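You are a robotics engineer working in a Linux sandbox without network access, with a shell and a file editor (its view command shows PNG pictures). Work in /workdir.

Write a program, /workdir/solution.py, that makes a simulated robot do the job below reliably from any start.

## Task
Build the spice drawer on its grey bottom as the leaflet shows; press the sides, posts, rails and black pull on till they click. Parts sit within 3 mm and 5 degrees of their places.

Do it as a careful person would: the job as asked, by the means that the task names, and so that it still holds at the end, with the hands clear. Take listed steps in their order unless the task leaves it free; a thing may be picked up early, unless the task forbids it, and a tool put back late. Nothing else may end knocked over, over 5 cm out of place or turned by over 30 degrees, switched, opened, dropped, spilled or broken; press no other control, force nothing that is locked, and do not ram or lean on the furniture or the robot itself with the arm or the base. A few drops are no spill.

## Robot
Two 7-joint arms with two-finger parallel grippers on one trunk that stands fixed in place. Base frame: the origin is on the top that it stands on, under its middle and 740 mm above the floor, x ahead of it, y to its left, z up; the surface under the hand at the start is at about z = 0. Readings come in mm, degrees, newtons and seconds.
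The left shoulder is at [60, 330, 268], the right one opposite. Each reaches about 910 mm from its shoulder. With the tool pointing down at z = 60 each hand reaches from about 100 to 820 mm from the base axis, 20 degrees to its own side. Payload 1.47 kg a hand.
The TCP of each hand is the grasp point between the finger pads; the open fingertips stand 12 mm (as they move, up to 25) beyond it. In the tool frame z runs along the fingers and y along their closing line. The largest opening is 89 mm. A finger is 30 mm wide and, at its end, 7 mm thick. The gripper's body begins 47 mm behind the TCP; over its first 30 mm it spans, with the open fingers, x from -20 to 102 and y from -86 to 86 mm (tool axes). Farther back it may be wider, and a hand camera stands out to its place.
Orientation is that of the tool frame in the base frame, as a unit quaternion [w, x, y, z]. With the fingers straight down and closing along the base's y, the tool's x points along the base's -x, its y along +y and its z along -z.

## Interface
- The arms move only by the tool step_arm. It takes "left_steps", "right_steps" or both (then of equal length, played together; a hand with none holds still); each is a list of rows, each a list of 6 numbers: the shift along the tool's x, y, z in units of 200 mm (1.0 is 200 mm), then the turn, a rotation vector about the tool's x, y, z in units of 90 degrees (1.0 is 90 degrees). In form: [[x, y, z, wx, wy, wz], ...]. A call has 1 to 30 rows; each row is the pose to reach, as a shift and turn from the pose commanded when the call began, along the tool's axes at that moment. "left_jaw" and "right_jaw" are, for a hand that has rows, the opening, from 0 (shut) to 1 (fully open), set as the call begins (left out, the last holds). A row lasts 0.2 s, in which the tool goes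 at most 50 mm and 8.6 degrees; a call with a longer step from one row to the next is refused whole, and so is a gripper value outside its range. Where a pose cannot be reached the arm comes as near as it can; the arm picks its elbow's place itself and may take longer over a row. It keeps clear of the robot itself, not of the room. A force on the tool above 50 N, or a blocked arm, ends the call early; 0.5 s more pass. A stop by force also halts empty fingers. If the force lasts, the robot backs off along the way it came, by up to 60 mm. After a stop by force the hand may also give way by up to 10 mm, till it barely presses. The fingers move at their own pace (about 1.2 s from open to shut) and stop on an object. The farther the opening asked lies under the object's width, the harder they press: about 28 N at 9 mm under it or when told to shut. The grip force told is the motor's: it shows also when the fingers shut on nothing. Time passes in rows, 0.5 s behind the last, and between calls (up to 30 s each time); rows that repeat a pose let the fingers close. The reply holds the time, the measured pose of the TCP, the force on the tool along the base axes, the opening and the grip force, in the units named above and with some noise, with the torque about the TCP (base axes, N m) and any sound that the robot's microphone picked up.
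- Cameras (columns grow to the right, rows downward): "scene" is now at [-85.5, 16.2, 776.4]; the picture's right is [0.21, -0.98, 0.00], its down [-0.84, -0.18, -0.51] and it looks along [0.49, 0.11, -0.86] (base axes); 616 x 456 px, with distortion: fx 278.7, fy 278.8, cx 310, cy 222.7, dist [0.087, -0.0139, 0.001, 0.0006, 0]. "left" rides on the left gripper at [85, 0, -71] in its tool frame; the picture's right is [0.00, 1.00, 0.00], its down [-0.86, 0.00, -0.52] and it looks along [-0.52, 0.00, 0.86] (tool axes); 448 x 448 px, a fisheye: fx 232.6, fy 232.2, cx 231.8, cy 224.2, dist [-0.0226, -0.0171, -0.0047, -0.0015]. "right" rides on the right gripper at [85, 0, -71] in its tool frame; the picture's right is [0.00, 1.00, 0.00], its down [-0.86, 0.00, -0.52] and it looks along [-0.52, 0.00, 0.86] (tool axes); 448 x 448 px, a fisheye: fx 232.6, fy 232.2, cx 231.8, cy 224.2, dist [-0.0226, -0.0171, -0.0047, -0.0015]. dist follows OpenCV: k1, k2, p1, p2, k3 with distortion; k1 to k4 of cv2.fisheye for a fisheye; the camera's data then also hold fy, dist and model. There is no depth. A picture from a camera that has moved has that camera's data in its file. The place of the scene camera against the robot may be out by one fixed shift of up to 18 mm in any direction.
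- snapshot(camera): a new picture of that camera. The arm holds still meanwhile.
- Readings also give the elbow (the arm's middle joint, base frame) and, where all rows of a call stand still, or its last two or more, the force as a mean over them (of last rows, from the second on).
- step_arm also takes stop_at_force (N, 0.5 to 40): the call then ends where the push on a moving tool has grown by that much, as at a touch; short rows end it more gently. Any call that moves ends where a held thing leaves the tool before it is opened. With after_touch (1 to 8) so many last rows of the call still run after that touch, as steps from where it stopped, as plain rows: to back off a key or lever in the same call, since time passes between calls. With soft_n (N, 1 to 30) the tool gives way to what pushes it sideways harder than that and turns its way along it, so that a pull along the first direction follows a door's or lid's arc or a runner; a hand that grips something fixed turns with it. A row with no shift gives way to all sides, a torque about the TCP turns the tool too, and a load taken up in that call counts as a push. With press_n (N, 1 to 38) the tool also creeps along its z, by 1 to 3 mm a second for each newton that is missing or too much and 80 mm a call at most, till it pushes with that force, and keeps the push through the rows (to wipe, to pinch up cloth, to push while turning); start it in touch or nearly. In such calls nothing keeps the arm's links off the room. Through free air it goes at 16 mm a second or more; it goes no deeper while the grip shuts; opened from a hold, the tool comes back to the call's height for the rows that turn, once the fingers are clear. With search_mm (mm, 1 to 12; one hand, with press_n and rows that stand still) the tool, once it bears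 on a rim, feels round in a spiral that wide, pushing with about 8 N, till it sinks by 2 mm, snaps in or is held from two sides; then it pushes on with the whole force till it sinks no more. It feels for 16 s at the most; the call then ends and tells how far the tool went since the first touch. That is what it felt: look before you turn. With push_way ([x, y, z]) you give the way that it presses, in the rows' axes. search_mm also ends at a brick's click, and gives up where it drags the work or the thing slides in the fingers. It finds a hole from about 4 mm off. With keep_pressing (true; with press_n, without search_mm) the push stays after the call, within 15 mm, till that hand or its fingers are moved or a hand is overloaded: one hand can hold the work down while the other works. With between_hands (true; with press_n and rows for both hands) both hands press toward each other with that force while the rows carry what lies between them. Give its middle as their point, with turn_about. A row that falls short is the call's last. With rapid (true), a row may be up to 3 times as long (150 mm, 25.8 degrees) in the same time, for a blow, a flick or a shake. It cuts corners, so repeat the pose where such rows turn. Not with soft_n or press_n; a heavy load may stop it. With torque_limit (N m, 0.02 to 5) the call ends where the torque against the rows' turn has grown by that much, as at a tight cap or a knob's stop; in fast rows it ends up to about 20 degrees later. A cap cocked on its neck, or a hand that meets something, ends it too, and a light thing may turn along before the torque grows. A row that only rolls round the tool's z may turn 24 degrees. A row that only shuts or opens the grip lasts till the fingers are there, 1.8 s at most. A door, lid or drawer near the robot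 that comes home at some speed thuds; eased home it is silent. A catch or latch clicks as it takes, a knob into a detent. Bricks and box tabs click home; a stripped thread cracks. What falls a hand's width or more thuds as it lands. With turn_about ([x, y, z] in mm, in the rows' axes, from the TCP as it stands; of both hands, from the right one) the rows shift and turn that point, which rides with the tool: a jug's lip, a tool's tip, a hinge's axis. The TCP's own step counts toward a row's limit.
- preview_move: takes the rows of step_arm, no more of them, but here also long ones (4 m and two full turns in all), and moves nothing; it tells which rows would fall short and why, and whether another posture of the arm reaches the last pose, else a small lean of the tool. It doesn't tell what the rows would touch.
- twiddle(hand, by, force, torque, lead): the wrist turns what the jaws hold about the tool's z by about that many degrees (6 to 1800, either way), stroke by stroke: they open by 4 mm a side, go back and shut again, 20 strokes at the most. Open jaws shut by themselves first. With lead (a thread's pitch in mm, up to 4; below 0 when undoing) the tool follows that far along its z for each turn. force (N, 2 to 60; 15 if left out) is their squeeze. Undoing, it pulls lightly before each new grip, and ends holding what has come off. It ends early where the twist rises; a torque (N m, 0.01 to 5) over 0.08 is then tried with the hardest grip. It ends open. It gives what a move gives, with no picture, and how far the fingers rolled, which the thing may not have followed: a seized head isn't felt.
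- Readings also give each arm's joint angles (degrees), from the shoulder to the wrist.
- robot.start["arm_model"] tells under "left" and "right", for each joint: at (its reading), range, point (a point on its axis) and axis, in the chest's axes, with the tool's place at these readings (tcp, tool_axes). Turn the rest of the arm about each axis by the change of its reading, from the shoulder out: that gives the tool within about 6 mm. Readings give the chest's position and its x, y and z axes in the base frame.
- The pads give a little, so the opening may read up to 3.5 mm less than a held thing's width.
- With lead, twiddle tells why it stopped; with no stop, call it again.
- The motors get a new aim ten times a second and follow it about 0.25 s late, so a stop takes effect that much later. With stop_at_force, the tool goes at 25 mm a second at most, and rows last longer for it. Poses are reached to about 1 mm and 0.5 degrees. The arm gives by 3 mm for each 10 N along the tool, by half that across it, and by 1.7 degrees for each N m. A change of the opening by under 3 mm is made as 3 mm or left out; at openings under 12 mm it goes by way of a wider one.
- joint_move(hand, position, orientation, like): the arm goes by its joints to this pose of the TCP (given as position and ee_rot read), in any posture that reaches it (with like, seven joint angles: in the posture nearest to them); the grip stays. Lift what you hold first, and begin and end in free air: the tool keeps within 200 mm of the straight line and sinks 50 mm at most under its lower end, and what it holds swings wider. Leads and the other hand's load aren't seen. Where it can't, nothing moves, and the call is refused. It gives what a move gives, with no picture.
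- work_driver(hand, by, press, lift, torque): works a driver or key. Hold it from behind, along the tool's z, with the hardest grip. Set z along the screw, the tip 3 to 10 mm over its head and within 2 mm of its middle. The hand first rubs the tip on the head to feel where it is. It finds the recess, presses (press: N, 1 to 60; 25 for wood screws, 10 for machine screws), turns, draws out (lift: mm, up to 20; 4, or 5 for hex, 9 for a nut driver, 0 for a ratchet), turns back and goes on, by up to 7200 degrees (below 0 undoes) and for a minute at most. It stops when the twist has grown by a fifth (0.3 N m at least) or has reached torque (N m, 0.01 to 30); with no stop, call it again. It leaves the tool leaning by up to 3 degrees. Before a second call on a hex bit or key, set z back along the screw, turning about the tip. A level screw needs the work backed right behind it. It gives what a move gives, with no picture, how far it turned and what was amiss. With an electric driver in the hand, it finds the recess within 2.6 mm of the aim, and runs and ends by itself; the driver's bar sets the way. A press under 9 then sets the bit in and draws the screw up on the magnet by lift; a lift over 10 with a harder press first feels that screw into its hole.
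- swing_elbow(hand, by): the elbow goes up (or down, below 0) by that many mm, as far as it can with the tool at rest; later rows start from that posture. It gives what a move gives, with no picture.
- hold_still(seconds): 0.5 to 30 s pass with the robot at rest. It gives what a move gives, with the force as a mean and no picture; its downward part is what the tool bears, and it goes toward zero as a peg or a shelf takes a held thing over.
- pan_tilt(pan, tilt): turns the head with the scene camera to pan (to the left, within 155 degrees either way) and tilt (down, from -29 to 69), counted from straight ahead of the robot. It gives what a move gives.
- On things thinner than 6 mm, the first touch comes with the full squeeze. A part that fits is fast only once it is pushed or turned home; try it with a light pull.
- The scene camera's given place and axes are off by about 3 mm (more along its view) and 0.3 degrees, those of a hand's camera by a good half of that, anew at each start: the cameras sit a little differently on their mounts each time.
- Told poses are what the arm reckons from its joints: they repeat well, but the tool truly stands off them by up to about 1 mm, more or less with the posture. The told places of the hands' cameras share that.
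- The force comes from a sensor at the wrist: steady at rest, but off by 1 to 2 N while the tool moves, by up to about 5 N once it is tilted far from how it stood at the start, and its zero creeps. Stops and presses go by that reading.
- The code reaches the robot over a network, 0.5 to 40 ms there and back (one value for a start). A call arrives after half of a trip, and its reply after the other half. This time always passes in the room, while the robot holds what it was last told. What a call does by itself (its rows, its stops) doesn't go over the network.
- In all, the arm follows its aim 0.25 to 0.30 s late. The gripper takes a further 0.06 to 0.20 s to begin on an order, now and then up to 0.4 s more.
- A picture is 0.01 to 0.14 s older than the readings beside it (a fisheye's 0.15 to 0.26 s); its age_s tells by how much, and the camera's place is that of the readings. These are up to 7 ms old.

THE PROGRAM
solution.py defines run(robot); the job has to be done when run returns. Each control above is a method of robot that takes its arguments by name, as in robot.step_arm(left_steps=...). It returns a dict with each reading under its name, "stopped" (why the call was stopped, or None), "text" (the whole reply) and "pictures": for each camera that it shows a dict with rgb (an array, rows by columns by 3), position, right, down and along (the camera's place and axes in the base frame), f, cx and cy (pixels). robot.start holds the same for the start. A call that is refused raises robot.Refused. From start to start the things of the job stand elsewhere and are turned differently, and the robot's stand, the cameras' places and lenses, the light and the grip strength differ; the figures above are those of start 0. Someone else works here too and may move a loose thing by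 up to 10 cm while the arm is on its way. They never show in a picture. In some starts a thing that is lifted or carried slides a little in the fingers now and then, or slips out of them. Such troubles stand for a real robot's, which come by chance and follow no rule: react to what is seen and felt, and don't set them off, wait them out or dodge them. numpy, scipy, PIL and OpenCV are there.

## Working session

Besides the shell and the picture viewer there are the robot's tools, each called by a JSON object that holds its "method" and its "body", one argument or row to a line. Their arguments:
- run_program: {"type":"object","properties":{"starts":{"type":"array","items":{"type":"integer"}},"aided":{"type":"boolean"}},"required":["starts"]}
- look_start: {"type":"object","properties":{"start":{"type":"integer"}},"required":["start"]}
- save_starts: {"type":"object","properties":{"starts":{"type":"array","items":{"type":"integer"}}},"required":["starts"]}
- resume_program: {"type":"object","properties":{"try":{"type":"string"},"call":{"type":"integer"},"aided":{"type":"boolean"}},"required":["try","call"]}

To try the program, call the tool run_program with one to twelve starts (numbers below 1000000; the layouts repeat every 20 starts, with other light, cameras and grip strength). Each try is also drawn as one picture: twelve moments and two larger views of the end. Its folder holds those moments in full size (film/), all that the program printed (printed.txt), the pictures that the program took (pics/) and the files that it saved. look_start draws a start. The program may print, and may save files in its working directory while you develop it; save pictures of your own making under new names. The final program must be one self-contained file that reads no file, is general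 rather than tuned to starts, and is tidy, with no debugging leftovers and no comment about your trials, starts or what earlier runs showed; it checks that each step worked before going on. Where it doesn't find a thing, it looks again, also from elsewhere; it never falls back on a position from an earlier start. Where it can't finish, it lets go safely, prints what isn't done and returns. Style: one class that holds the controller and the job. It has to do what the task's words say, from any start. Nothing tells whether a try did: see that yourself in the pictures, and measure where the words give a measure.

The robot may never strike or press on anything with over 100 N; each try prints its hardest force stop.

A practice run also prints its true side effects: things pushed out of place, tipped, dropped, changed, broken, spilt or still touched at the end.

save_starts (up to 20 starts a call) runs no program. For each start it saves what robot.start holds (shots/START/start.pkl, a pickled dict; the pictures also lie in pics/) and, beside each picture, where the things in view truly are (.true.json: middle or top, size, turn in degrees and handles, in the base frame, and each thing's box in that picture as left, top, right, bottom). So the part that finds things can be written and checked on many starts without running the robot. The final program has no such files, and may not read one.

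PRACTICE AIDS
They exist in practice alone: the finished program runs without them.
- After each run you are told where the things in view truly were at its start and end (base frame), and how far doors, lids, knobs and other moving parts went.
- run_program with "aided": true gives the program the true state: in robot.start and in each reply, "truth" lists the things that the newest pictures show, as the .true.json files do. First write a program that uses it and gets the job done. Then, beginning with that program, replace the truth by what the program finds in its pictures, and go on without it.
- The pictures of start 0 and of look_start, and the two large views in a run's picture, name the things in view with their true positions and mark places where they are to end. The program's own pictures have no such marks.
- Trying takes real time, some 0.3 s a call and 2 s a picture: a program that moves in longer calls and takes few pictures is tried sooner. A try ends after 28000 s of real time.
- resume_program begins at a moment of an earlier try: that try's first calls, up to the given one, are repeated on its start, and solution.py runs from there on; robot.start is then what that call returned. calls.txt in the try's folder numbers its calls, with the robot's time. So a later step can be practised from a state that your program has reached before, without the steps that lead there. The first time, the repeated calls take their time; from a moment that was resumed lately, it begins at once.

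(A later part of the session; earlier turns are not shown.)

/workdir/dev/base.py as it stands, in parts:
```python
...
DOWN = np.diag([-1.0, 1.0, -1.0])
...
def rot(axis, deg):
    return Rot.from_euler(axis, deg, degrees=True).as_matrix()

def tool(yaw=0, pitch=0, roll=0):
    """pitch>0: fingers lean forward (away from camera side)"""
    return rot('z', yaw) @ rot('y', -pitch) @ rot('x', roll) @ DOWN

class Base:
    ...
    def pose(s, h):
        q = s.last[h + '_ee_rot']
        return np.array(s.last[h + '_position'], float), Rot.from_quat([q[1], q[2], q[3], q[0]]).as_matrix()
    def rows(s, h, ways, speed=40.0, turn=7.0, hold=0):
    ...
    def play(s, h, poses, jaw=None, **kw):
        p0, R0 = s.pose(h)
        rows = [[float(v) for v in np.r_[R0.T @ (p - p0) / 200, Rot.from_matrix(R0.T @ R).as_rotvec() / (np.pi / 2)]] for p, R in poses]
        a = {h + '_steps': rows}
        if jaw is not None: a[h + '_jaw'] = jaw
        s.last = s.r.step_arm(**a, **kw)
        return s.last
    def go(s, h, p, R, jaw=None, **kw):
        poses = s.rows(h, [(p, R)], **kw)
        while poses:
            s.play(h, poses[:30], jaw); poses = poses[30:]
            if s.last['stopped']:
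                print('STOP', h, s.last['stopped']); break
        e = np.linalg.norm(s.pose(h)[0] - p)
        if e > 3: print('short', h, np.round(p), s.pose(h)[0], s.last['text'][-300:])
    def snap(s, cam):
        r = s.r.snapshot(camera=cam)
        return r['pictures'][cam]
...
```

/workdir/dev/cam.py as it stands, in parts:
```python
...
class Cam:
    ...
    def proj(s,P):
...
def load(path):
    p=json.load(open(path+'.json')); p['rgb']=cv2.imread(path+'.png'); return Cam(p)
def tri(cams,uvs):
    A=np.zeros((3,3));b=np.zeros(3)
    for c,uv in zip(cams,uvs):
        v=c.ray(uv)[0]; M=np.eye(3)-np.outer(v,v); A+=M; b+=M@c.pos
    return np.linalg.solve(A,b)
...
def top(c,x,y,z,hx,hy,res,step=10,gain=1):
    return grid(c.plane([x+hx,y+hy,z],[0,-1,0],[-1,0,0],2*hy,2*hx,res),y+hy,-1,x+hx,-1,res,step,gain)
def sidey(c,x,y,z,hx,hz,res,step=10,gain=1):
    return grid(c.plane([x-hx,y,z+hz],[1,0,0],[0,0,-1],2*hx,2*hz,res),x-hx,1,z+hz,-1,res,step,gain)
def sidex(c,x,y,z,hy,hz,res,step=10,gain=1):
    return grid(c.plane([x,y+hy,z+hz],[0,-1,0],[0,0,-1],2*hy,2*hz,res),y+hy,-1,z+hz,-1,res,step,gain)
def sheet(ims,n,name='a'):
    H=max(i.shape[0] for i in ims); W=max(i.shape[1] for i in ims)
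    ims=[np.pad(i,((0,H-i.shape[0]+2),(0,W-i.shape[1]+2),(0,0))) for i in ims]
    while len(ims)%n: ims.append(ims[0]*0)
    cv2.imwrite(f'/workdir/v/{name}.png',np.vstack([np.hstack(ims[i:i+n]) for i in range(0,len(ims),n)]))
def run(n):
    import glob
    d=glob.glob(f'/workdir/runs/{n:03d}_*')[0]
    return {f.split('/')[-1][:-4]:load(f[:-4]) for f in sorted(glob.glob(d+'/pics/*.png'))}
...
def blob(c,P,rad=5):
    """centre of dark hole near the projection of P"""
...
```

View /workdir/v/a.png

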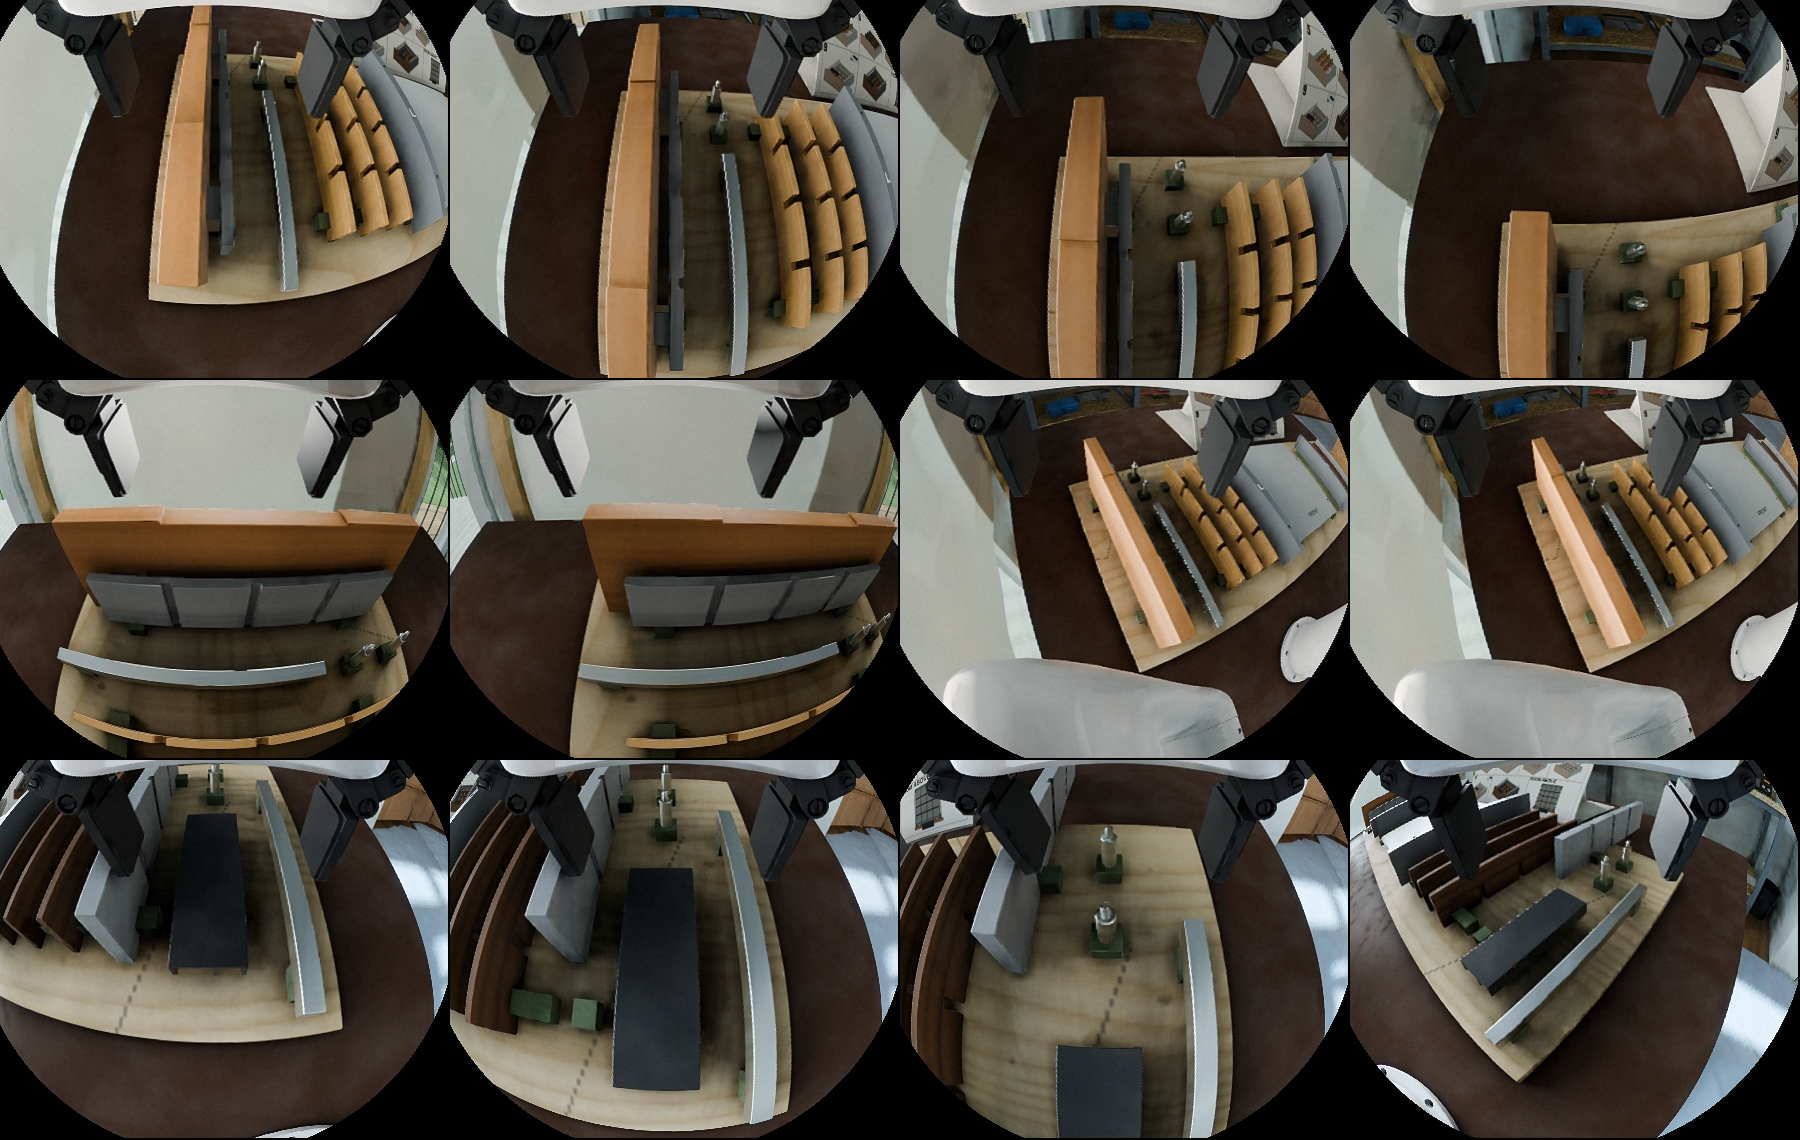

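```bash
cd /workdir/dev; cat > ba.py <<'EOF'
from cam import *
from scipy.optimize import least_squares
from scipy.spatial.transform import Rotation as Rot
C=run(4)
holes=[(284,243,27),(434,243,27),(283,-5,27),(432,-5,27),(270,309,83),(440,309,83),(268,-71,83),(438,-71,83)]
obs=[]
for k,c in C.items():
    if 'scene' in k or int(k[:3])<31: continue
    for i,h in enumerate(holes):
        uv=c.proj(h)
        if np.hypot(*(uv-[231,224]))>215 or uv[1]>330 or np.linalg.norm(c.pos-h)>260: continue
        try: Q,d=blob(c,h)
        except: continue
        if np.linalg.norm(Q-h)<4 and 4<d<8.5: obs.append((k,i,c.proj(Q),d))
print(len(obs))
def cams(x):
    out={}
    for k,c in C.items():
        if 'scene' in k: continue
        v=x[:6] if 'left' in k else x[6:12]
        import copy; d=copy.copy(c); d.pos=c.pos+v[:3]@c.R; d.R=Rot.from_rotvec(v[3:]/100).as_matrix()@c.R; out[k]=d
    return out
H0=np.array(holes,float)
def res(x):
    D=cams(x); H=H0+x[12:].reshape(-1,3)
    r=[D[k].proj(H[i])-uv for k,i,uv,_ in obs]
    return np.r_[np.ravel(r),((H[4]+H[5])/2-[355,310,83])*10,((H[6]+H[7])/2-[355,-70,83])*10,x[:12]*.02]
s=least_squares(res,np.zeros(36),loss='soft_l1',f_scale=.3)
print(s.x[:12].round(2)); print((H0+s.x[12:].reshape(-1,3)).round(2))
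r=s.fun[:2*len(obs)].reshape(-1,2); print(np.median(np.abs(r),0),np.abs(r).max(0))
print([ (i,round(np.median([d for k,j,u,d in obs if j==i]),2),sum(j==i for k,j,u,d in obs)) for i in range(8)])
np.save('cal0.npy',s.x[:12])
EOF
python3 ba.py
cat >> cam.py <<'EOF'
def fix(C,x=None):
    from scipy.spatial.transform import Rotation as Rot
    x=np.load('/workdir/dev/cal0.npy') if x is None else x
    for k,c in C.items():
        if 'scene' in k: continue
        v=x[:6] if 'left' in k else x[6:12]
        c.pos=c.pos+v[:3]@c.R; c.R=Rot.from_rotvec(v[3:]/100).as_matrix()@c.R
    return C
EOF
python3 -c "
from cam import *
C=fix(run(5))
f=lambda x,y:(447-x%450,447-70-y%380)
print(tri([C['029_right'],C['031_right']],[f(187,814),f(629,868)]),tri([C['029_right'],C['031_right']],[f(237,814),f(692,868)]))
print(tri([C['029_right'],C['031_right']],[f(169,968),f(613,1087)]),tri([C['029_right'],C['031_right']],[f(247,968),f(700,1090)]))
print('board',tri([C['029_right'],C['031_right']],[f(279,765),f(738,783)]), tri([C['004_left'],C['006_left']],[f(149,299),f(149,299)]))
ims=[sidex(C['029_right'],220,-285,25,30,20,10,gain=1.8),top(C['034_right'],430,-285,50,40,20,6,gain=1.5)]
sheet(ims,2)
"
```

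```text
44
[ 2.09 -0.39 -0.07 -0.07 -0.05  0.3   1.3   3.06  2.51 -0.28 -0.23  0.14]
[[282.62 243.85  30.33]
 [433.41 243.98  29.42]
 [283.07  -3.74  29.6 ]
 [432.48  -3.85  30.76]
 [269.93 309.93  82.73]
 [440.07 310.07  83.27]
 [269.95 -70.26  83.19]
 [440.05 -69.74  82.81]]
[0.15828833 0.24830175] [1.25476475 2.64943115]
[(0, np.float64(6.84), 6), (1, np.float64(6.78), 5), (2, np.float64(6.55), 3), (3, np.float64(6.56), 5), (4, np.float64(4.95), 7), (5, np.float64(4.83), 5), (6, np.float64(5.39), 7), (7, np.float64(5.16), 6)]
[ 348.81007822 -263.87298994   36.38170235] [ 352.31721922 -303.77347614   32.55420121]
[ 225.3606736  -264.79738855   35.4708664 ] [ 225.37493507 -302.90453872   35.72199799]
board [ 532.14964867 -379.83955922   10.06680683] [ 28362.02650461 -66342.09775548 244386.06095876]
```

View /workdir/v/a.png

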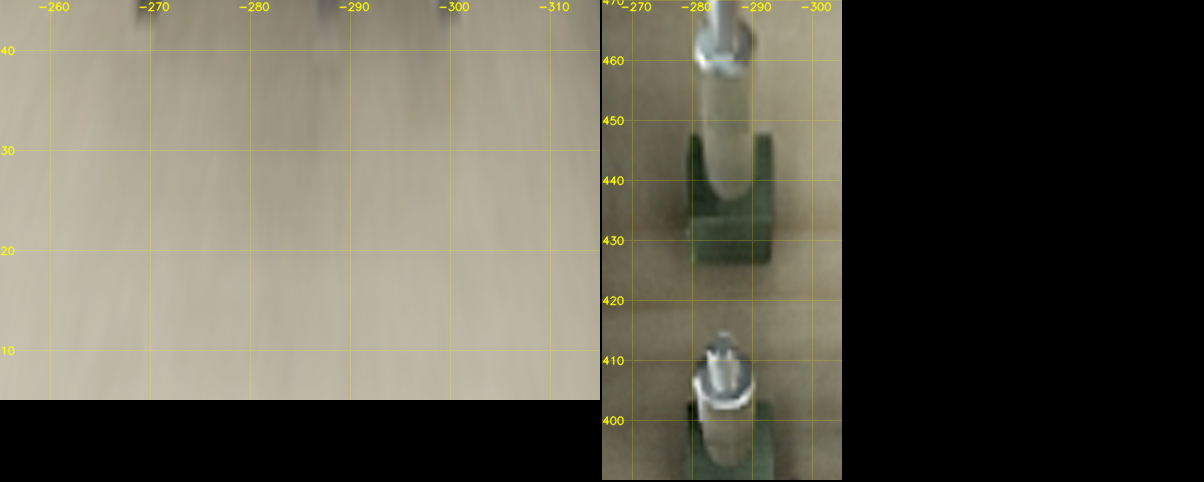

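```bash
cd /workdir; cat > dev/e4.py <<'EOF'
def run(robot):
    b = Base(robot)
    VR = rot('x', -90) @ DOWN
    b.go('right', [350, -250, 250], tool())
    b.go('left', [400, 250, 280], tool())
    b.go('left', [415, 70, 250], VR)
    def show(h, v, name, poses):
        for p, R in poses:
            b.go(h, p, R)
            c = b.snap(v)
            print(name, b.last['time_s'], b.pose(h)[0], b.last[h + '_width'])
    def pick(h, p, w, op):
        b.go(h, [p[0], p[1], 190], tool(), jaw=op / 89)
        b.go(h, [p[0], p[1], p[2] + 50], tool())
        b.go(h, p, tool(), speed=10)
        b.play(h, [b.pose(h)] * 4, jaw=0)
        print('grip', b.last[h + '_width'], b.last[h + '_finger_force'], b.last[h + '_force'], b.pose(h)[0])
        b.go(h, [p[0], p[1], p[2] + 30], tool(), speed=8)
        b.go(h, [p[0], p[1], 200], tool())
        print('lifted', b.last[h + '_width'], b.last[h + '_finger_force'], b.last[h + '_force'], b.last[h + '_torque'])
        b.snap(h)
    def put(h, p, op):
        b.go(h, [p[0], p[1], 220], tool())
        b.go(h, [p[0], p[1], p[2] + 25], tool())
        b.play(h, b.rows(h, [(p, tool())], speed=4), stop_at_force=6)
        print('put', b.last['stopped'], b.pose(h)[0])
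        b.play(h, [b.pose(h)] * 4, jaw=op / 89)
        b.go(h, [p[0], p[1], 190], tool())
    h = 'right'
    p = [355, -70, 82]; pick(h, p, 14, 30)
    show(h, 'left', 'side', [([430, -20, 310], tool()), ([280, -20, 310], tool()), ([330, -120, 290], tool(-90))])
    put(h, p, 30)
    p = [355, -112, 66]; pick(h, p, 6, 24)
    show(h, 'left', 'walnut', [([400, -20, 290], tool()), ([300, -20, 290], tool())])
    put(h, p, 24)
    p = [405, -285, 60]; pick(h, p, 10, 26)
    show(h, 'left', 'post', [([330, 30, 305], tool(-90)),([330, 30, 295], tool(-90))])
    put(h, p, 26)
    p = [305, -332, 52]; pick(h, p, 12, 28)
    show(h, 'left', 'rail', [([400, -20, 280], tool()), ([400, -20, 260], tool(0, 0, 60)), ([290, -20, 260], tool(0, 0, 60))])
    put(h, p, 28)
    p = [285, -284, 48]; pick(h, p, 39, 52)
    show(h, 'left', 'pull', [([330, -20, 275], tool(-90)), ([330, -20, 300], tool(-90)), ([345, -20, 280], tool()),([345, -20, 260], tool(0, 0, 60))])
    put(h, p, 52)
    b.go('left', [400, 250, 280], tool())
    VR = rot('x', 90) @ DOWN
    b.go('right', [400, -200, 280], tool())
    b.go('right', [415, 30, 250], VR)
    h = 'left'
    p = [355, 558, 118]; pick(h, p, 18, 40)
    b.go(h, [355, 400, 320], tool())
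    show(h, 'right', 'front', [([430, 180, 320], tool()), ([280, 180, 320], tool()), ([330, 290, 320], tool(90)), ([330, 290, 360], tool(90))])
    b.go(h, [355, 400, 320], tool())
    put(h, p, 40)
    b.snap('scene')
EOF
sed -i "s/s.last\['text'\]\[-300:\]/s.last[h + '_joint angles']/" dev/base.py
cat dev/base.py dev/e4.py > solution.py
```

```text
(no output)
```

{"method": "run_program", "body": {
  "starts": [0],
  "aided": true
}}

```text
start 0: the program ran to its end; ended at 164 s after 117 calls; force stops 0; side effects: none; picture: runs/006_start0/film.png
truly, at the start (base frame, mm): drawer back middle [355.0, -232.0, 43.0], turned 0.0 degrees; oak drawer front middle [355.0, 549.0, 71.0], turned 180.0 degrees; oak divider middle [355.0, 352.0, 38.0], turned 0.0 degrees; oak divider middle [355.0, 392.0, 38.0], turned 0.0 degrees; oak divider middle [355.0, 432.0, 38.0], turned 0.0 degrees; walnut divider middle [355.0, -112.0, 38.0], turned 0.0 degrees; walnut divider middle [355.0, -152.0, 38.0], turned 0.0 degrees; walnut divider middle [355.0, -192.0, 38.0], turned 0.0 degrees; left drawer side middle [355.0, 310.0, 50.0], turned -90.0 degrees; right drawer side middle [355.0, -70.0, 50.0], turned -90.0 degrees; rail post middle [445.0, 485.0, 39.0], turned -90.0 degrees; rail post middle [490.0, 485.0, 39.0], turned -90.0 degrees; rail post middle [405.0, -285.0, 39.0], turned -90.0 degrees; rail post middle [460.0, -285.0, 39.0], turned -90.0 degrees; gallery rail middle [305.0, 483.0, 34.0], turned -90.0 degrees; gallery rail middle [305.0, -332.0, 34.0], turned -90.0 degrees
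truly, at the end (base frame, mm): drawer back middle [355.0, -232.0, 43.0], turned 0.0 degrees; oak drawer front middle [356.0, 549.0, 71.0], turned 180.0 degrees; oak divider middle [355.0, 352.0, 38.0], turned 0.0 degrees; oak divider middle [355.0, 392.0, 38.0], turned 0.0 degrees; oak divider middle [355.0, 432.0, 38.0], turned 0.0 degrees; walnut divider middle [355.0, -112.0, 38.0], turned 0.0 degrees; walnut divider middle [355.0, -152.0, 38.0], turned 0.0 degrees; walnut divider middle [355.0, -192.0, 38.0], turned 0.0 degrees; left drawer side middle [355.0, 310.0, 50.0], turned -90.0 degrees; right drawer side middle [355.0, -70.0, 50.0], turned -90.0 degrees; rail post middle [445.0, 485.0, 39.0], turned -90.0 degrees; rail post middle [490.0, 485.0, 39.0], turned -90.0 degrees; gallery rail middle [305.0, 483.0, 34.0], turned -90.0 degrees; gallery rail middle [305.0, -332.0, 34.0], turned -90.0 degrees; edge pull middle [284.0, -284.0, 32.0], turned 0.0 degrees; drawer bottom middle [373.0, 120.0, 23.0], turned -90.0 degrees
grip 13.9 27.7 [-1.0, 0.0, -0.1] [354.4 -69.9  81.3]
lifted 13.9 27.7 [-0.1, 0.0, -3.5] [0.01, -0.03, 0.0]
side 16.2 [430.6 -20.7 310.1] 13.9
side 17.8 [279.4 -19.9 309.2] 13.9
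side 21.0 [ 330.1 -119.5  289.8] 13.9
put None [354.5 -70.2  81.9]
grip 6.0 27.6 [0.0, -0.6, -0.1] [ 355.2 -111.6   65.8]
lifted 6.0 26.6 [0.1, 0.2, -0.5] [-0.04, 0.0, -0.01]
walnut 40.3 [400.7 -19.1 290.4] 6.0
walnut 41.7 [300.  -21.1 289.6] 6.0
put None [ 354.7 -112.    65.8]
grip 10.0 27.1 [-0.2, 0.5, -0.1] [ 404.4 -285.4   60.1]
lifted 10.0 28.2 [0.1, 0.2, -0.1] [-0.04, 0.0, -0.01]
post 63.8 [331.7  30.9 303.6] 10.0
post 64.6 [330.1  29.5 295.9] 10.0
put None [ 404.9 -285.    60.7]
grip 12.0 27.7 [-0.1, 0.1, 0.0] [ 304.7 -332.2   51.4]
lifted 12.0 27.8 [0.0, 0.2, -0.9] [-0.03, -0.02, -0.01]
rail 86.1 [400.6 -19.9 279.9] 12.0
rail 88.5 [400.5 -19.4 259.7] 12.0
rail 89.7 [290.  -20.2 259.9] 12.0
put None [ 304.3 -331.5   51.4]
grip 37.9 28.4 [-0.2, 2.9, 0.2] [ 286.  -283.7   48.1]
lifted 37.9 28.4 [0.1, 0.0, -0.8] [0.0, 0.0, -0.01]
pull 110.6 [332.  -19.5 273.8] 37.6
pull 111.4 [329.3 -20.1 299.7] 37.6
pull 114.6 [344.6 -20.4 279.7] 37.6
pull 117.0 [345.  -19.7 259.6] 37.6
put None [ 285.  -283.9   48.3]
grip 18.0 27.5 [0.2, -0.6, 0.0] [355.  557.9 117.6]
lifted 18.0 27.8 [0.0, -0.5, -4.9] [0.05, -0.02, -0.01]
front 147.6 [430.1 180.  320.3] 18.0
front 149.0 [279.8 181.2 319.5] 18.0
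front 152.2 [330.  289.8 321.1] 18.0
front 153.0 [329.6 289.5 359.7] 18.0
put None [355.8 558.1 118.1]
```

```bash
cd /workdir/dev; python3 -c "
from cam import *
C=fix(run(6))
ks=[k for k in C if 'scene' not in k][2:]
print(ks)
L=[C[k].rgb[::-1,::-1][70:] for k in ks]
sheet(L[:12],4); sheet(L[12:],4,'b')
"; python3 - <<'EOF'
import json,glob
print(glob.glob('/workdir/runs/006_start0/pics/*')[:6])
EOF
```

```text
['012_right', '014_left', '017_left', '019_left', '034_right', '036_left', '039_left', '054_right', '056_left', '059_left', '074_right', '076_left', '079_left', '081_left', '096_right', '099_left', '101_left', '103_left', '106_left', '124_left', '128_right', '130_right', '132_right', '134_right']
['/workdir/runs/006_start0/pics/014_left.png', '/workdir/runs/006_start0/pics/132_right.json', '/workdir/runs/006_start0/pics/124_left.json', '/workdir/runs/006_start0/pics/012_right.png', '/workdir/runs/006_start0/pics/079_left.json', '/workdir/runs/006_start0/pics/099_left.png']
```

View /workdir/v/a.png

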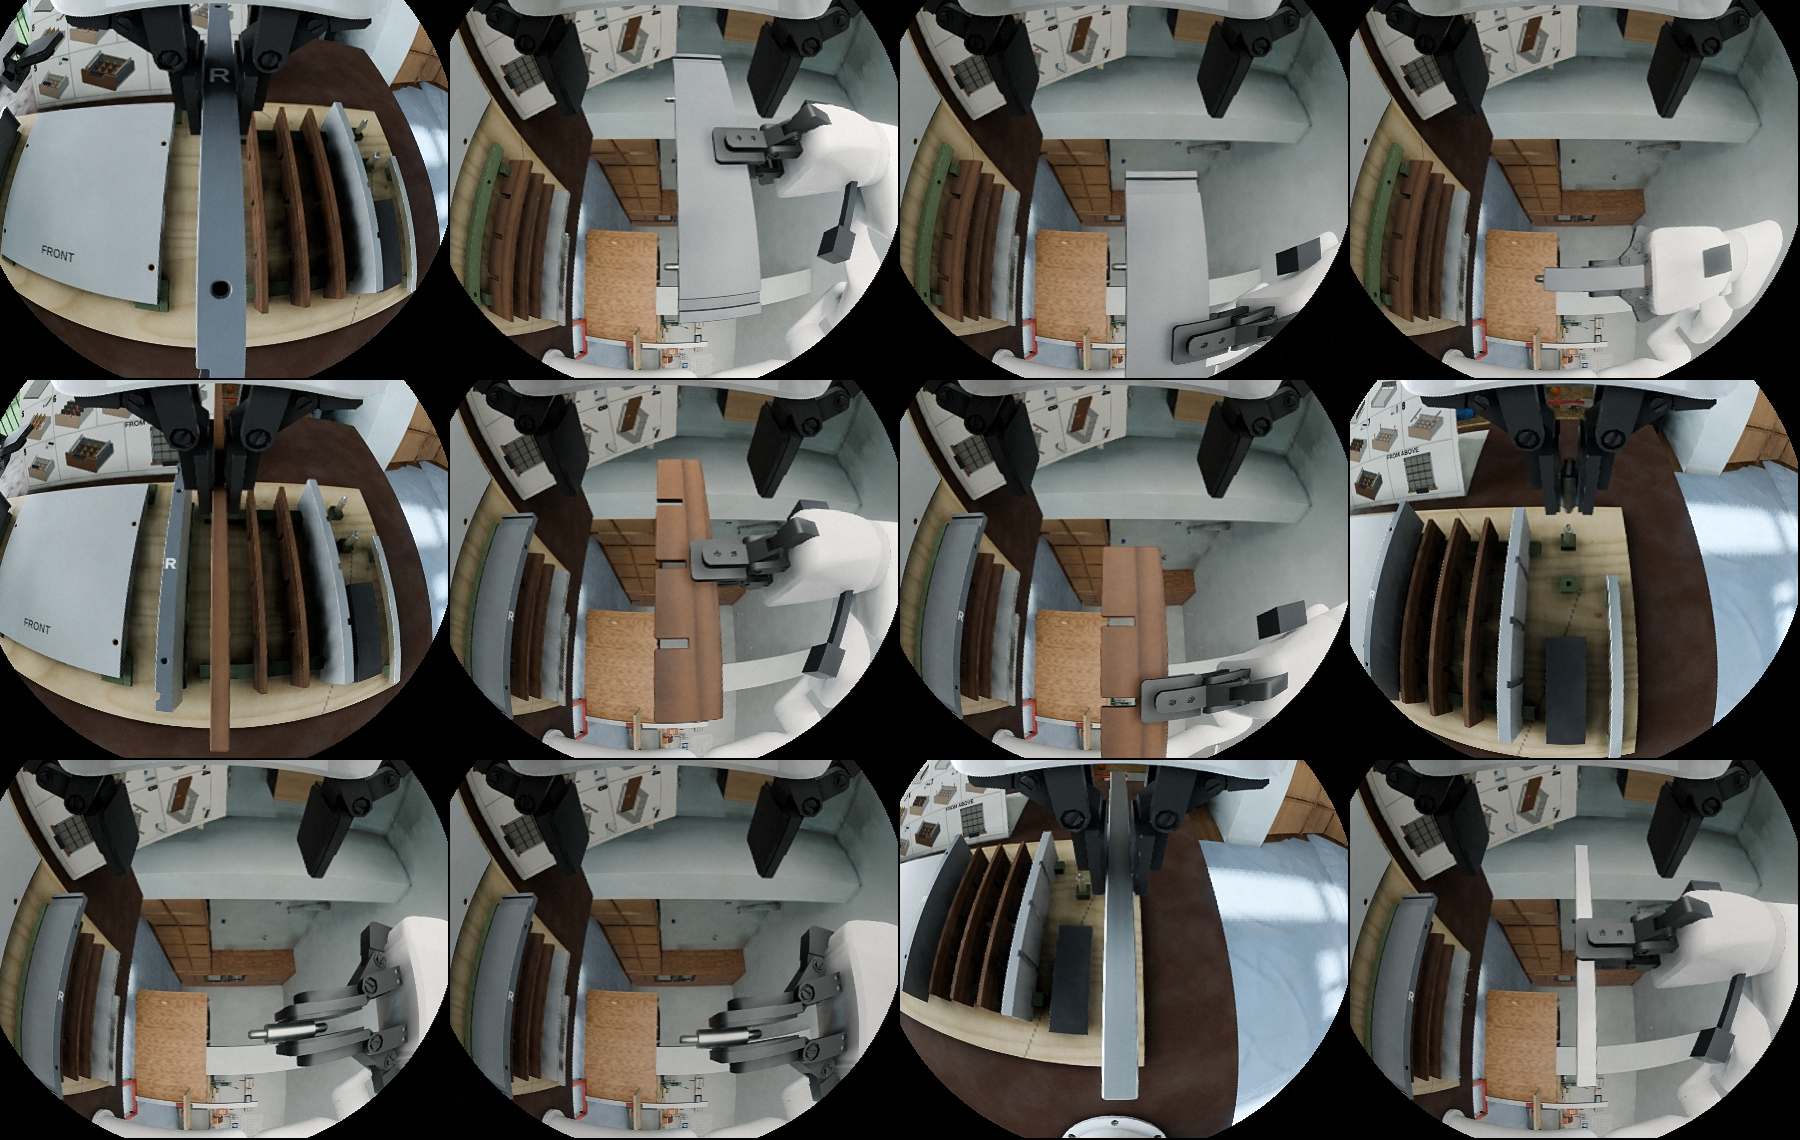

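View /workdir/v/b.png

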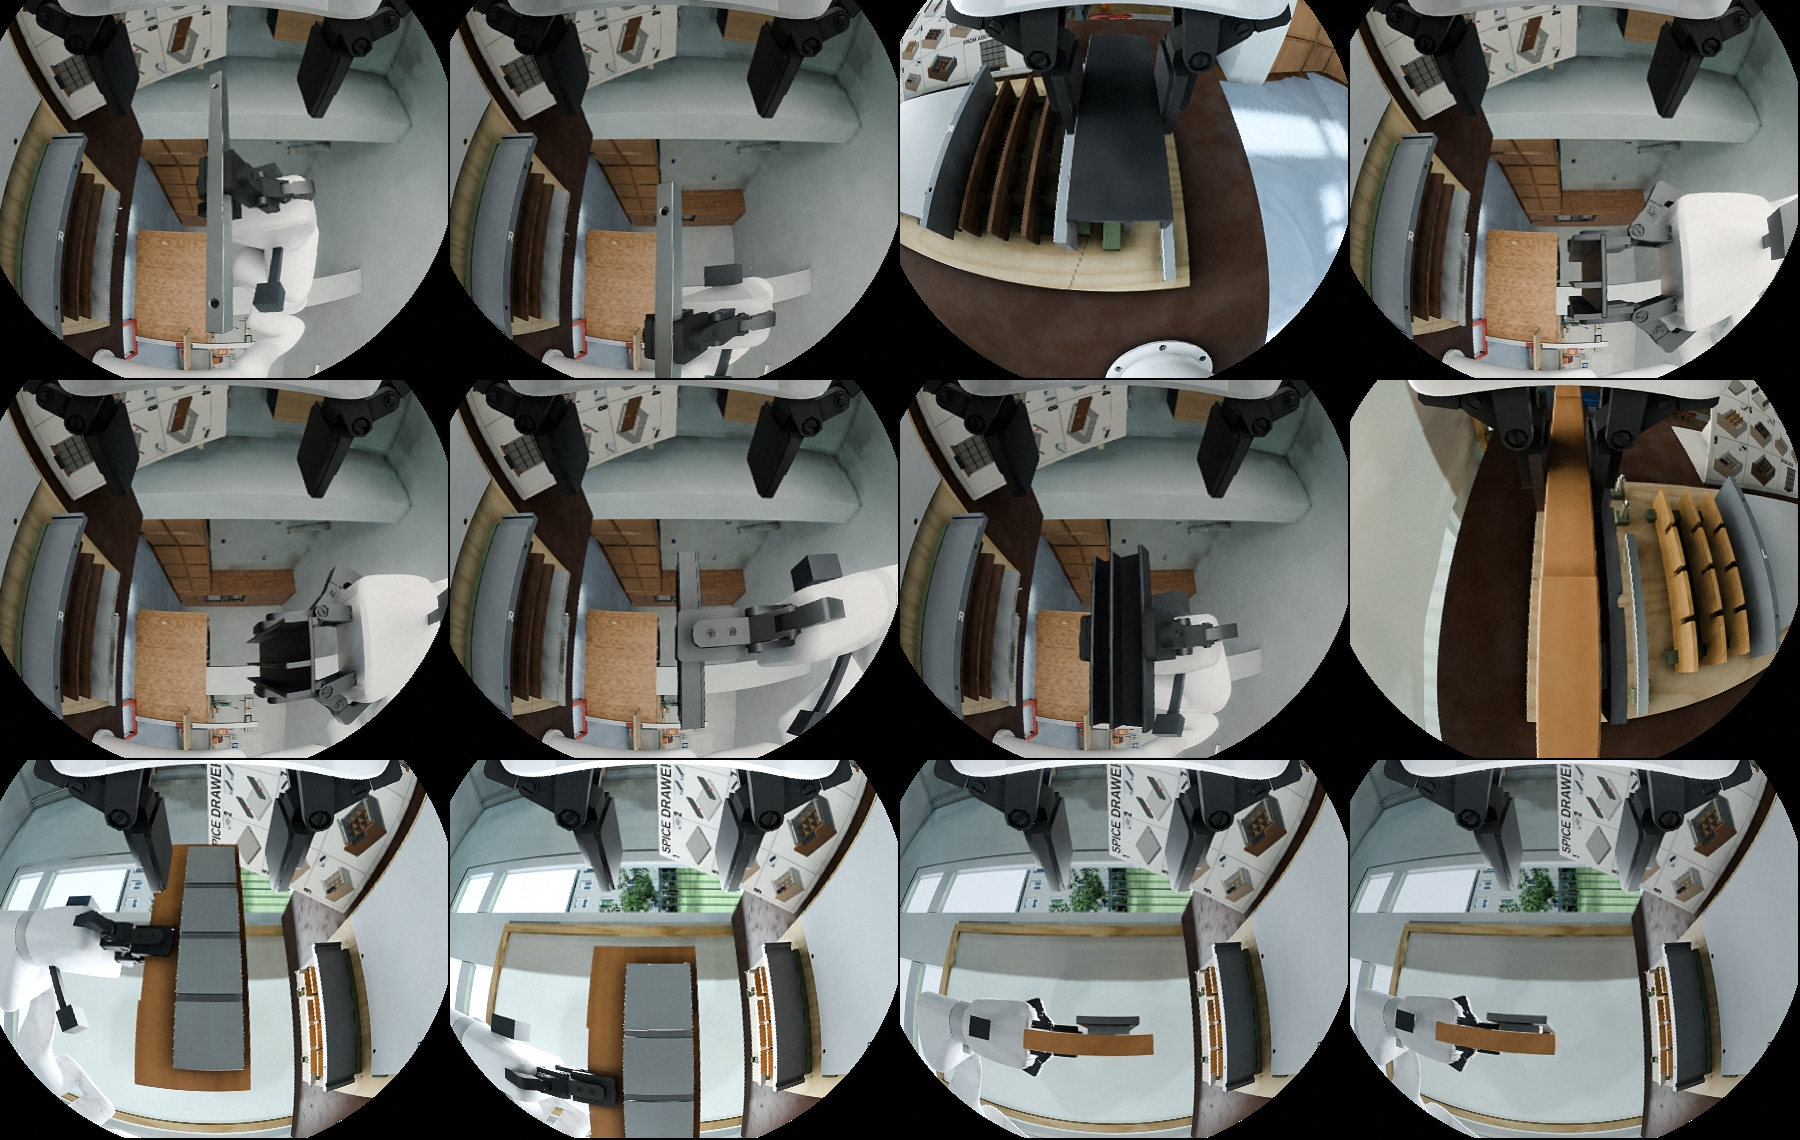

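```bash
cd /workdir/dev; python3 -c "
from cam import *
C=fix(run(6))
ims=[sidey(C['017_left'],350,-20,275,70,45,4.2),sidey(C['014_left'],350,-20,275,70,45,4.2),sidey(C['056_left'],330,30,285,25,25,7.5,5),
sidey(C['036_left'],350,-17,265,70,45,4.2),sidey(C['099_left'],330,40,260,30,20,9.5,5,1.6),sidey(C['101_left'],330,40,285,30,20,9.5,5,1.6),
sidey(C['128_right'],345,153,272,70,58,3.4,10,1.3),sidey(C['130_right'],370,171,272,70,58,3.4,10,1.3),sidey(C['134_right'],340,145,315,40,60,3.3,10,1.3)]
sheet(ims,3)
"
```

```text
(no output)
```

View /workdir/v/a.png

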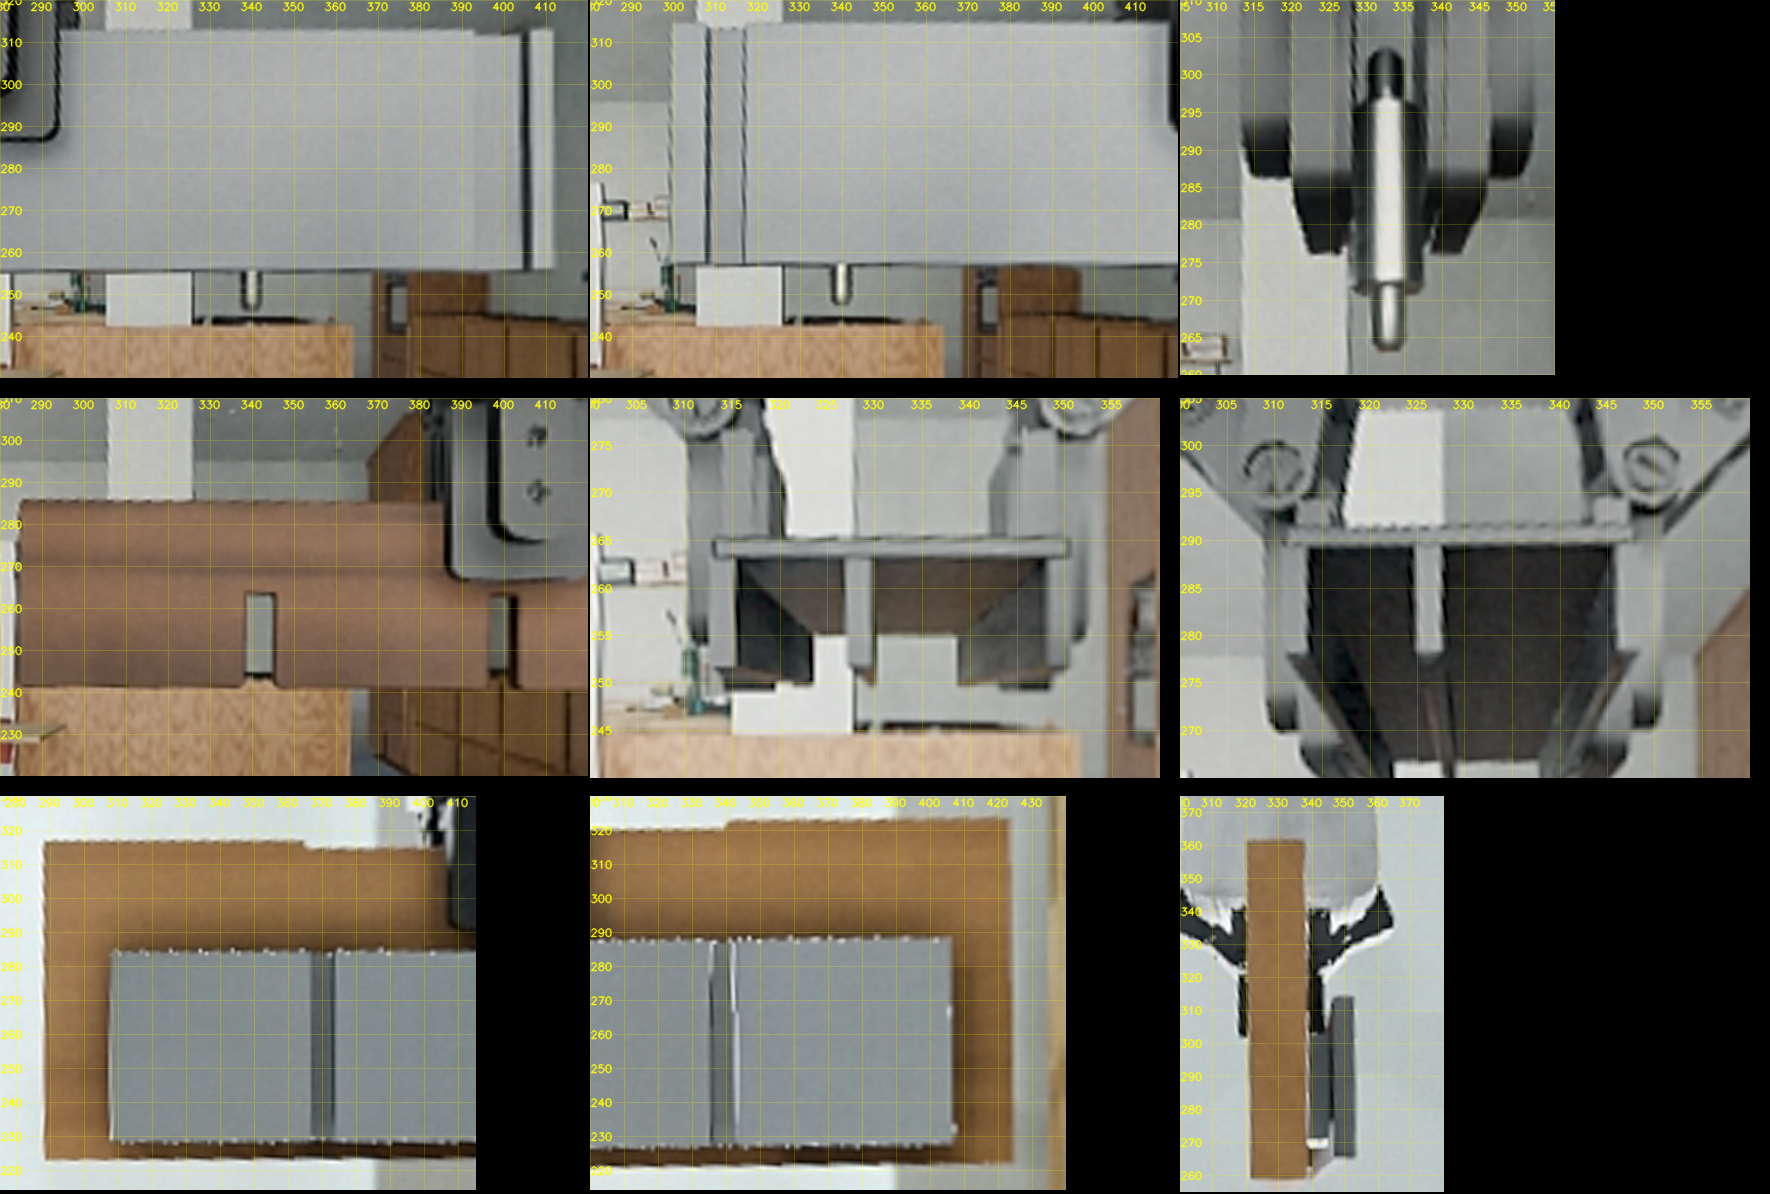

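```bash
cd /workdir; cat > dev/e5.py <<'EOF'
def run(robot):
    b = Base(robot)
    h = 'left'
    def rep(t, tgt=None):
        p, R = b.pose(h)
        print(t, b.last['time_s'], p if tgt is None else np.round(p - tgt, 1), np.round(np.degrees(Rot.from_matrix(R @ DOWN.T).as_rotvec()), 2), b.last[h + '_force'], b.last[h + '_torque'], b.last[h + '_width'], b.last['stopped'])
    def still(t=.5):
        b.last = robot.hold_still(seconds=t)
    b.go('right', [350, -300, 250], tool())
    for tgt in ([355, 310, 150], [373, 244, 120]):
        b.go(h, tgt, tool()); rep('go', tgt)
        for i in range(3): still(); rep('still', tgt)
        for i in range(3):
            b.go(h, tgt, tool(), hold=2); rep('corr', tgt)
        still(); rep('still', tgt)
    b.go(h, [355, 310, 130], tool(), jaw=30 / 89, hold=3)
    tgt = [355, 310, 82]
    b.go(h, tgt, tool(), speed=15, hold=3); rep('down', tgt)
    b.go(h, tgt, tool(), hold=2); rep('corr', tgt)
    b.play(h, [b.pose(h)], jaw=0); rep('grip', tgt)
    still(); rep('grip', tgt)
    b.go(h, [355, 310, 112], tool(), speed=8)
    tgt = [373, 244, 102]
    b.go(h, [373, 244, 112], tool(), hold=3)
    b.go(h, tgt, tool(), hold=2); rep('hover', tgt)
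    b.go(h, tgt, tool(), hold=2); rep('hover', tgt)
    b.snap(h)
    for i in range(22):
        b.last = robot.step_arm(left_steps=[[0, 0, 1 / 200, 0, 0, 0]] * 2); rep('step')
        t = b.last['text']
        if 'sound' in t or 'click' in t or b.last['stopped']: print(t)
        if b.last[h + '_force'][2] > 35: break
    b.last = robot.step_arm(left_steps=[[0, 0, 0, 0, 0, 0]] * 10, press_n=38); print(b.last['text'])
    b.play(h, [b.pose(h)] * 3, jaw=30 / 89)
    b.go(h, [373, 244, 200], tool())
    b.snap(h)
    print([t for t in robot.snapshot(camera='left')['truth'] if 'side' in t['name'] or 'bottom' in t['name']])
EOF
cat dev/base.py dev/e5.py > solution.py
```

```text
(no output)
```

{"method": "run_program", "body": {
  "starts": [0],
  "aided": true
}}

```text
start 0: the program ran to its end; ended at 60 s after 54 calls; force stops 0; side effects: none; picture: runs/007_start0/film.png
truly, at the start (base frame, mm): drawer back middle [355.0, -232.0, 43.0], turned 0.0 degrees; oak drawer front middle [355.0, 549.0, 71.0], turned 180.0 degrees; oak divider middle [355.0, 352.0, 38.0], turned 0.0 degrees; oak divider middle [355.0, 392.0, 38.0], turned 0.0 degrees; oak divider middle [355.0, 432.0, 38.0], turned 0.0 degrees; walnut divider middle [355.0, -112.0, 38.0], turned 0.0 degrees; walnut divider middle [355.0, -152.0, 38.0], turned 0.0 degrees; walnut divider middle [355.0, -192.0, 38.0], turned 0.0 degrees; left drawer side middle [355.0, 310.0, 50.0], turned -90.0 degrees; right drawer side middle [355.0, -70.0, 50.0], turned -90.0 degrees; rail post middle [445.0, 485.0, 39.0], turned -90.0 degrees; rail post middle [490.0, 485.0, 39.0], turned -90.0 degrees; rail post middle [405.0, -285.0, 39.0], turned -90.0 degrees; rail post middle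 [460.0, -285.0, 39.0], turned -90.0 degrees; gallery rail middle [305.0, 483.0, 34.0], turned -90.0 degrees; gallery rail middle [305.0, -332.0, 34.0], turned -90.0 degrees
truly, at the end (base frame, mm): drawer back middle [355.0, -232.0, 43.0], turned 0.0 degrees; oak drawer front middle [355.0, 549.0, 71.0], turned 180.0 degrees; oak divider middle [355.0, 352.0, 38.0], turned 0.0 degrees; oak divider middle [355.0, 392.0, 38.0], turned 0.0 degrees; oak divider middle [355.0, 432.0, 38.0], turned 0.0 degrees; walnut divider middle [355.0, -112.0, 38.0], turned 0.0 degrees; walnut divider middle [355.0, -152.0, 38.0], turned 0.0 degrees; walnut divider middle [355.0, -192.0, 38.0], turned 0.0 degrees; left drawer side middle [373.0, 244.0, 54.0], turned -90.0 degrees; right drawer side middle [355.0, -70.0, 50.0], turned -90.0 degrees; rail post middle [445.0, 485.0, 39.0], turned -90.0 degrees; rail post middle [490.0, 485.0, 39.0], turned -90.0 degrees; rail post middle [405.0, -285.0, 39.0], turned -90.0 degrees; rail post middle [460.0, -285.0, 39.0], turned -90.0 degrees; gallery rail middle [305.0, 483.0, 34.0], turned -90.0 degrees; gallery rail middle [305.0, -332.0, 34.0], turned -90.0 degrees
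2  91.8] [-0.23 -0.23 -0.11] [-0.2, -0.2, -3.6] [-0.01, -0.03, 0.02] 13.9 None
step 42.8 [373.2 244.3  90.7] [-0.23 -0.23 -0.11] [-0.1, -0.5, -3.4] [0.02, -0.02, 0.02] 13.9 None
step 43.8 [373.  244.1  89.8] [-0.23 -0.23 -0.11] [0.3, -0.1, -3.8] [-0.02, 0.06, 0.01] 13.9 None
step 44.7 [372.9 244.1  89.8] [-0.23 -0.23 -0.11] [0.2, -0.2, -3.8] [-0.01, 0.05, 0.02] 13.9 None
step 45.7 [373.  243.9  88.3] [-0.23 -0.23 -0.11] [-0.1, 0.2, -3.5] [-0.05, -0.01, 0.01] 13.9 None
step 46.7 [372.8 243.9  87.3] [-0.23 -0.23 -0.11] [0.2, 0.1, -3.5] [-0.04, 0.03, 0.01] 13.9 None
step 47.7 [373.2 244.   86.5] [-0.23 -0.23 -0.11] [0.3, -0.1, -2.6] [0.01, 0.09, 0.0] 13.9 None
step 48.6 [373.3 244.   86.5] [-0.23 -0.23 -0.11] [0.4, -0.1, -0.8] [0.02, 0.1, 0.0] 13.9 None
step 49.6 [373.4 244.   86.4] [-0.23 -0.11 -0.11] [-0.6, 0.1, 2.3] [0.04, 0.11, 0.02] 13.9 None
step 50.6 [373.4 243.9  86.4] [-0.23 -0.11 -0.11] [-1.8, 0.5, 5.0] [0.06, 0.18, 0.02] 13.9 None
step 51.6 [373.6 243.8  86.3] [-0.11  0.   -0.11] [-3.2, 1.4, 8.2] [-0.01, 0.14, 0.0] 13.9 None
step 52.5 [373.7 243.8  86.3] [-0.11  0.11 -0.11] [-4.3, 1.4, 10.6] [0.04, 0.18, 0.03] 13.9 None
step 53.5 [373.6 243.8  86.3] [-0.11  0.11 -0.11] [-5.7, 1.7, 13.6] [0.07, 0.24, 0.03] 13.9 None
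time_s: 56.1
left_position: [377.0, 243.7, 75.5]
left_ee_rot: [0.003, 0.001, 1.0, -0.002]
left_force: [-8.2, 4.2, 30.1]
left_mean force: [-9.66, 4.37, 28.42]
left_torque: [0.13, 0.23, 0.01]
left_width: 13.9
left_finger_force: 27.9
left_joint angles: [42.7, -11.8, -29.1, 157.1, -10.2, 33.2, -157.4]
left_elbow: [66.0, 359.0, 563.9]
right_position: [349.7, -299.9, 250.3]
right_ee_rot: [0.001, 0.0, 1.0, 0.0]
right_force: [0.0, 0.0, -0.2]
right_mean force: [0.05, 0.1, -0.16]
right_torque: [-0.01, -0.01, 0.0]
right_width: 88.8
right_finger_force: 0.0
right_joint angles: [69.7, -58.6, -45.2, 142.6, -37.4, 87.2, -135.9]
right_elbow: [15.0, -559.2, 452.0]
left joints allow a turn about the tool's z of: [20.0, -340.0]
chest position: [-0.1, -0.1, 267.9]
chest axes: [[1.0, 0.0, 0.0004], [0.0, 1.0, 0.0002], [-0.0004, -0.0002, 1.0]]
head pan, tilt: [12.3, 59.6]
heard: snap
short left [373 244 200] [369.2 244.7 185.7] [40.3, -28.8, -23.4, 149.0, -12.8, 58.8, -153.7]
[{'name': 'left drawer side', 'centre': [373.0, 244.0, 54.0], 'size': [14.0, 260.0, 66.0], 'yaw': -90.0, 'tilt': 0, 'foot_top_z': [22.0, 87.0]}, {'name': 'right drawer side', 'centre': [355.0, -70.0, 50.0], 'size': [14.0, 260.0, 66.0], 'yaw': -90.0, 'tilt': 0, 'foot_top_z': [18.0, 83.0]}]
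```

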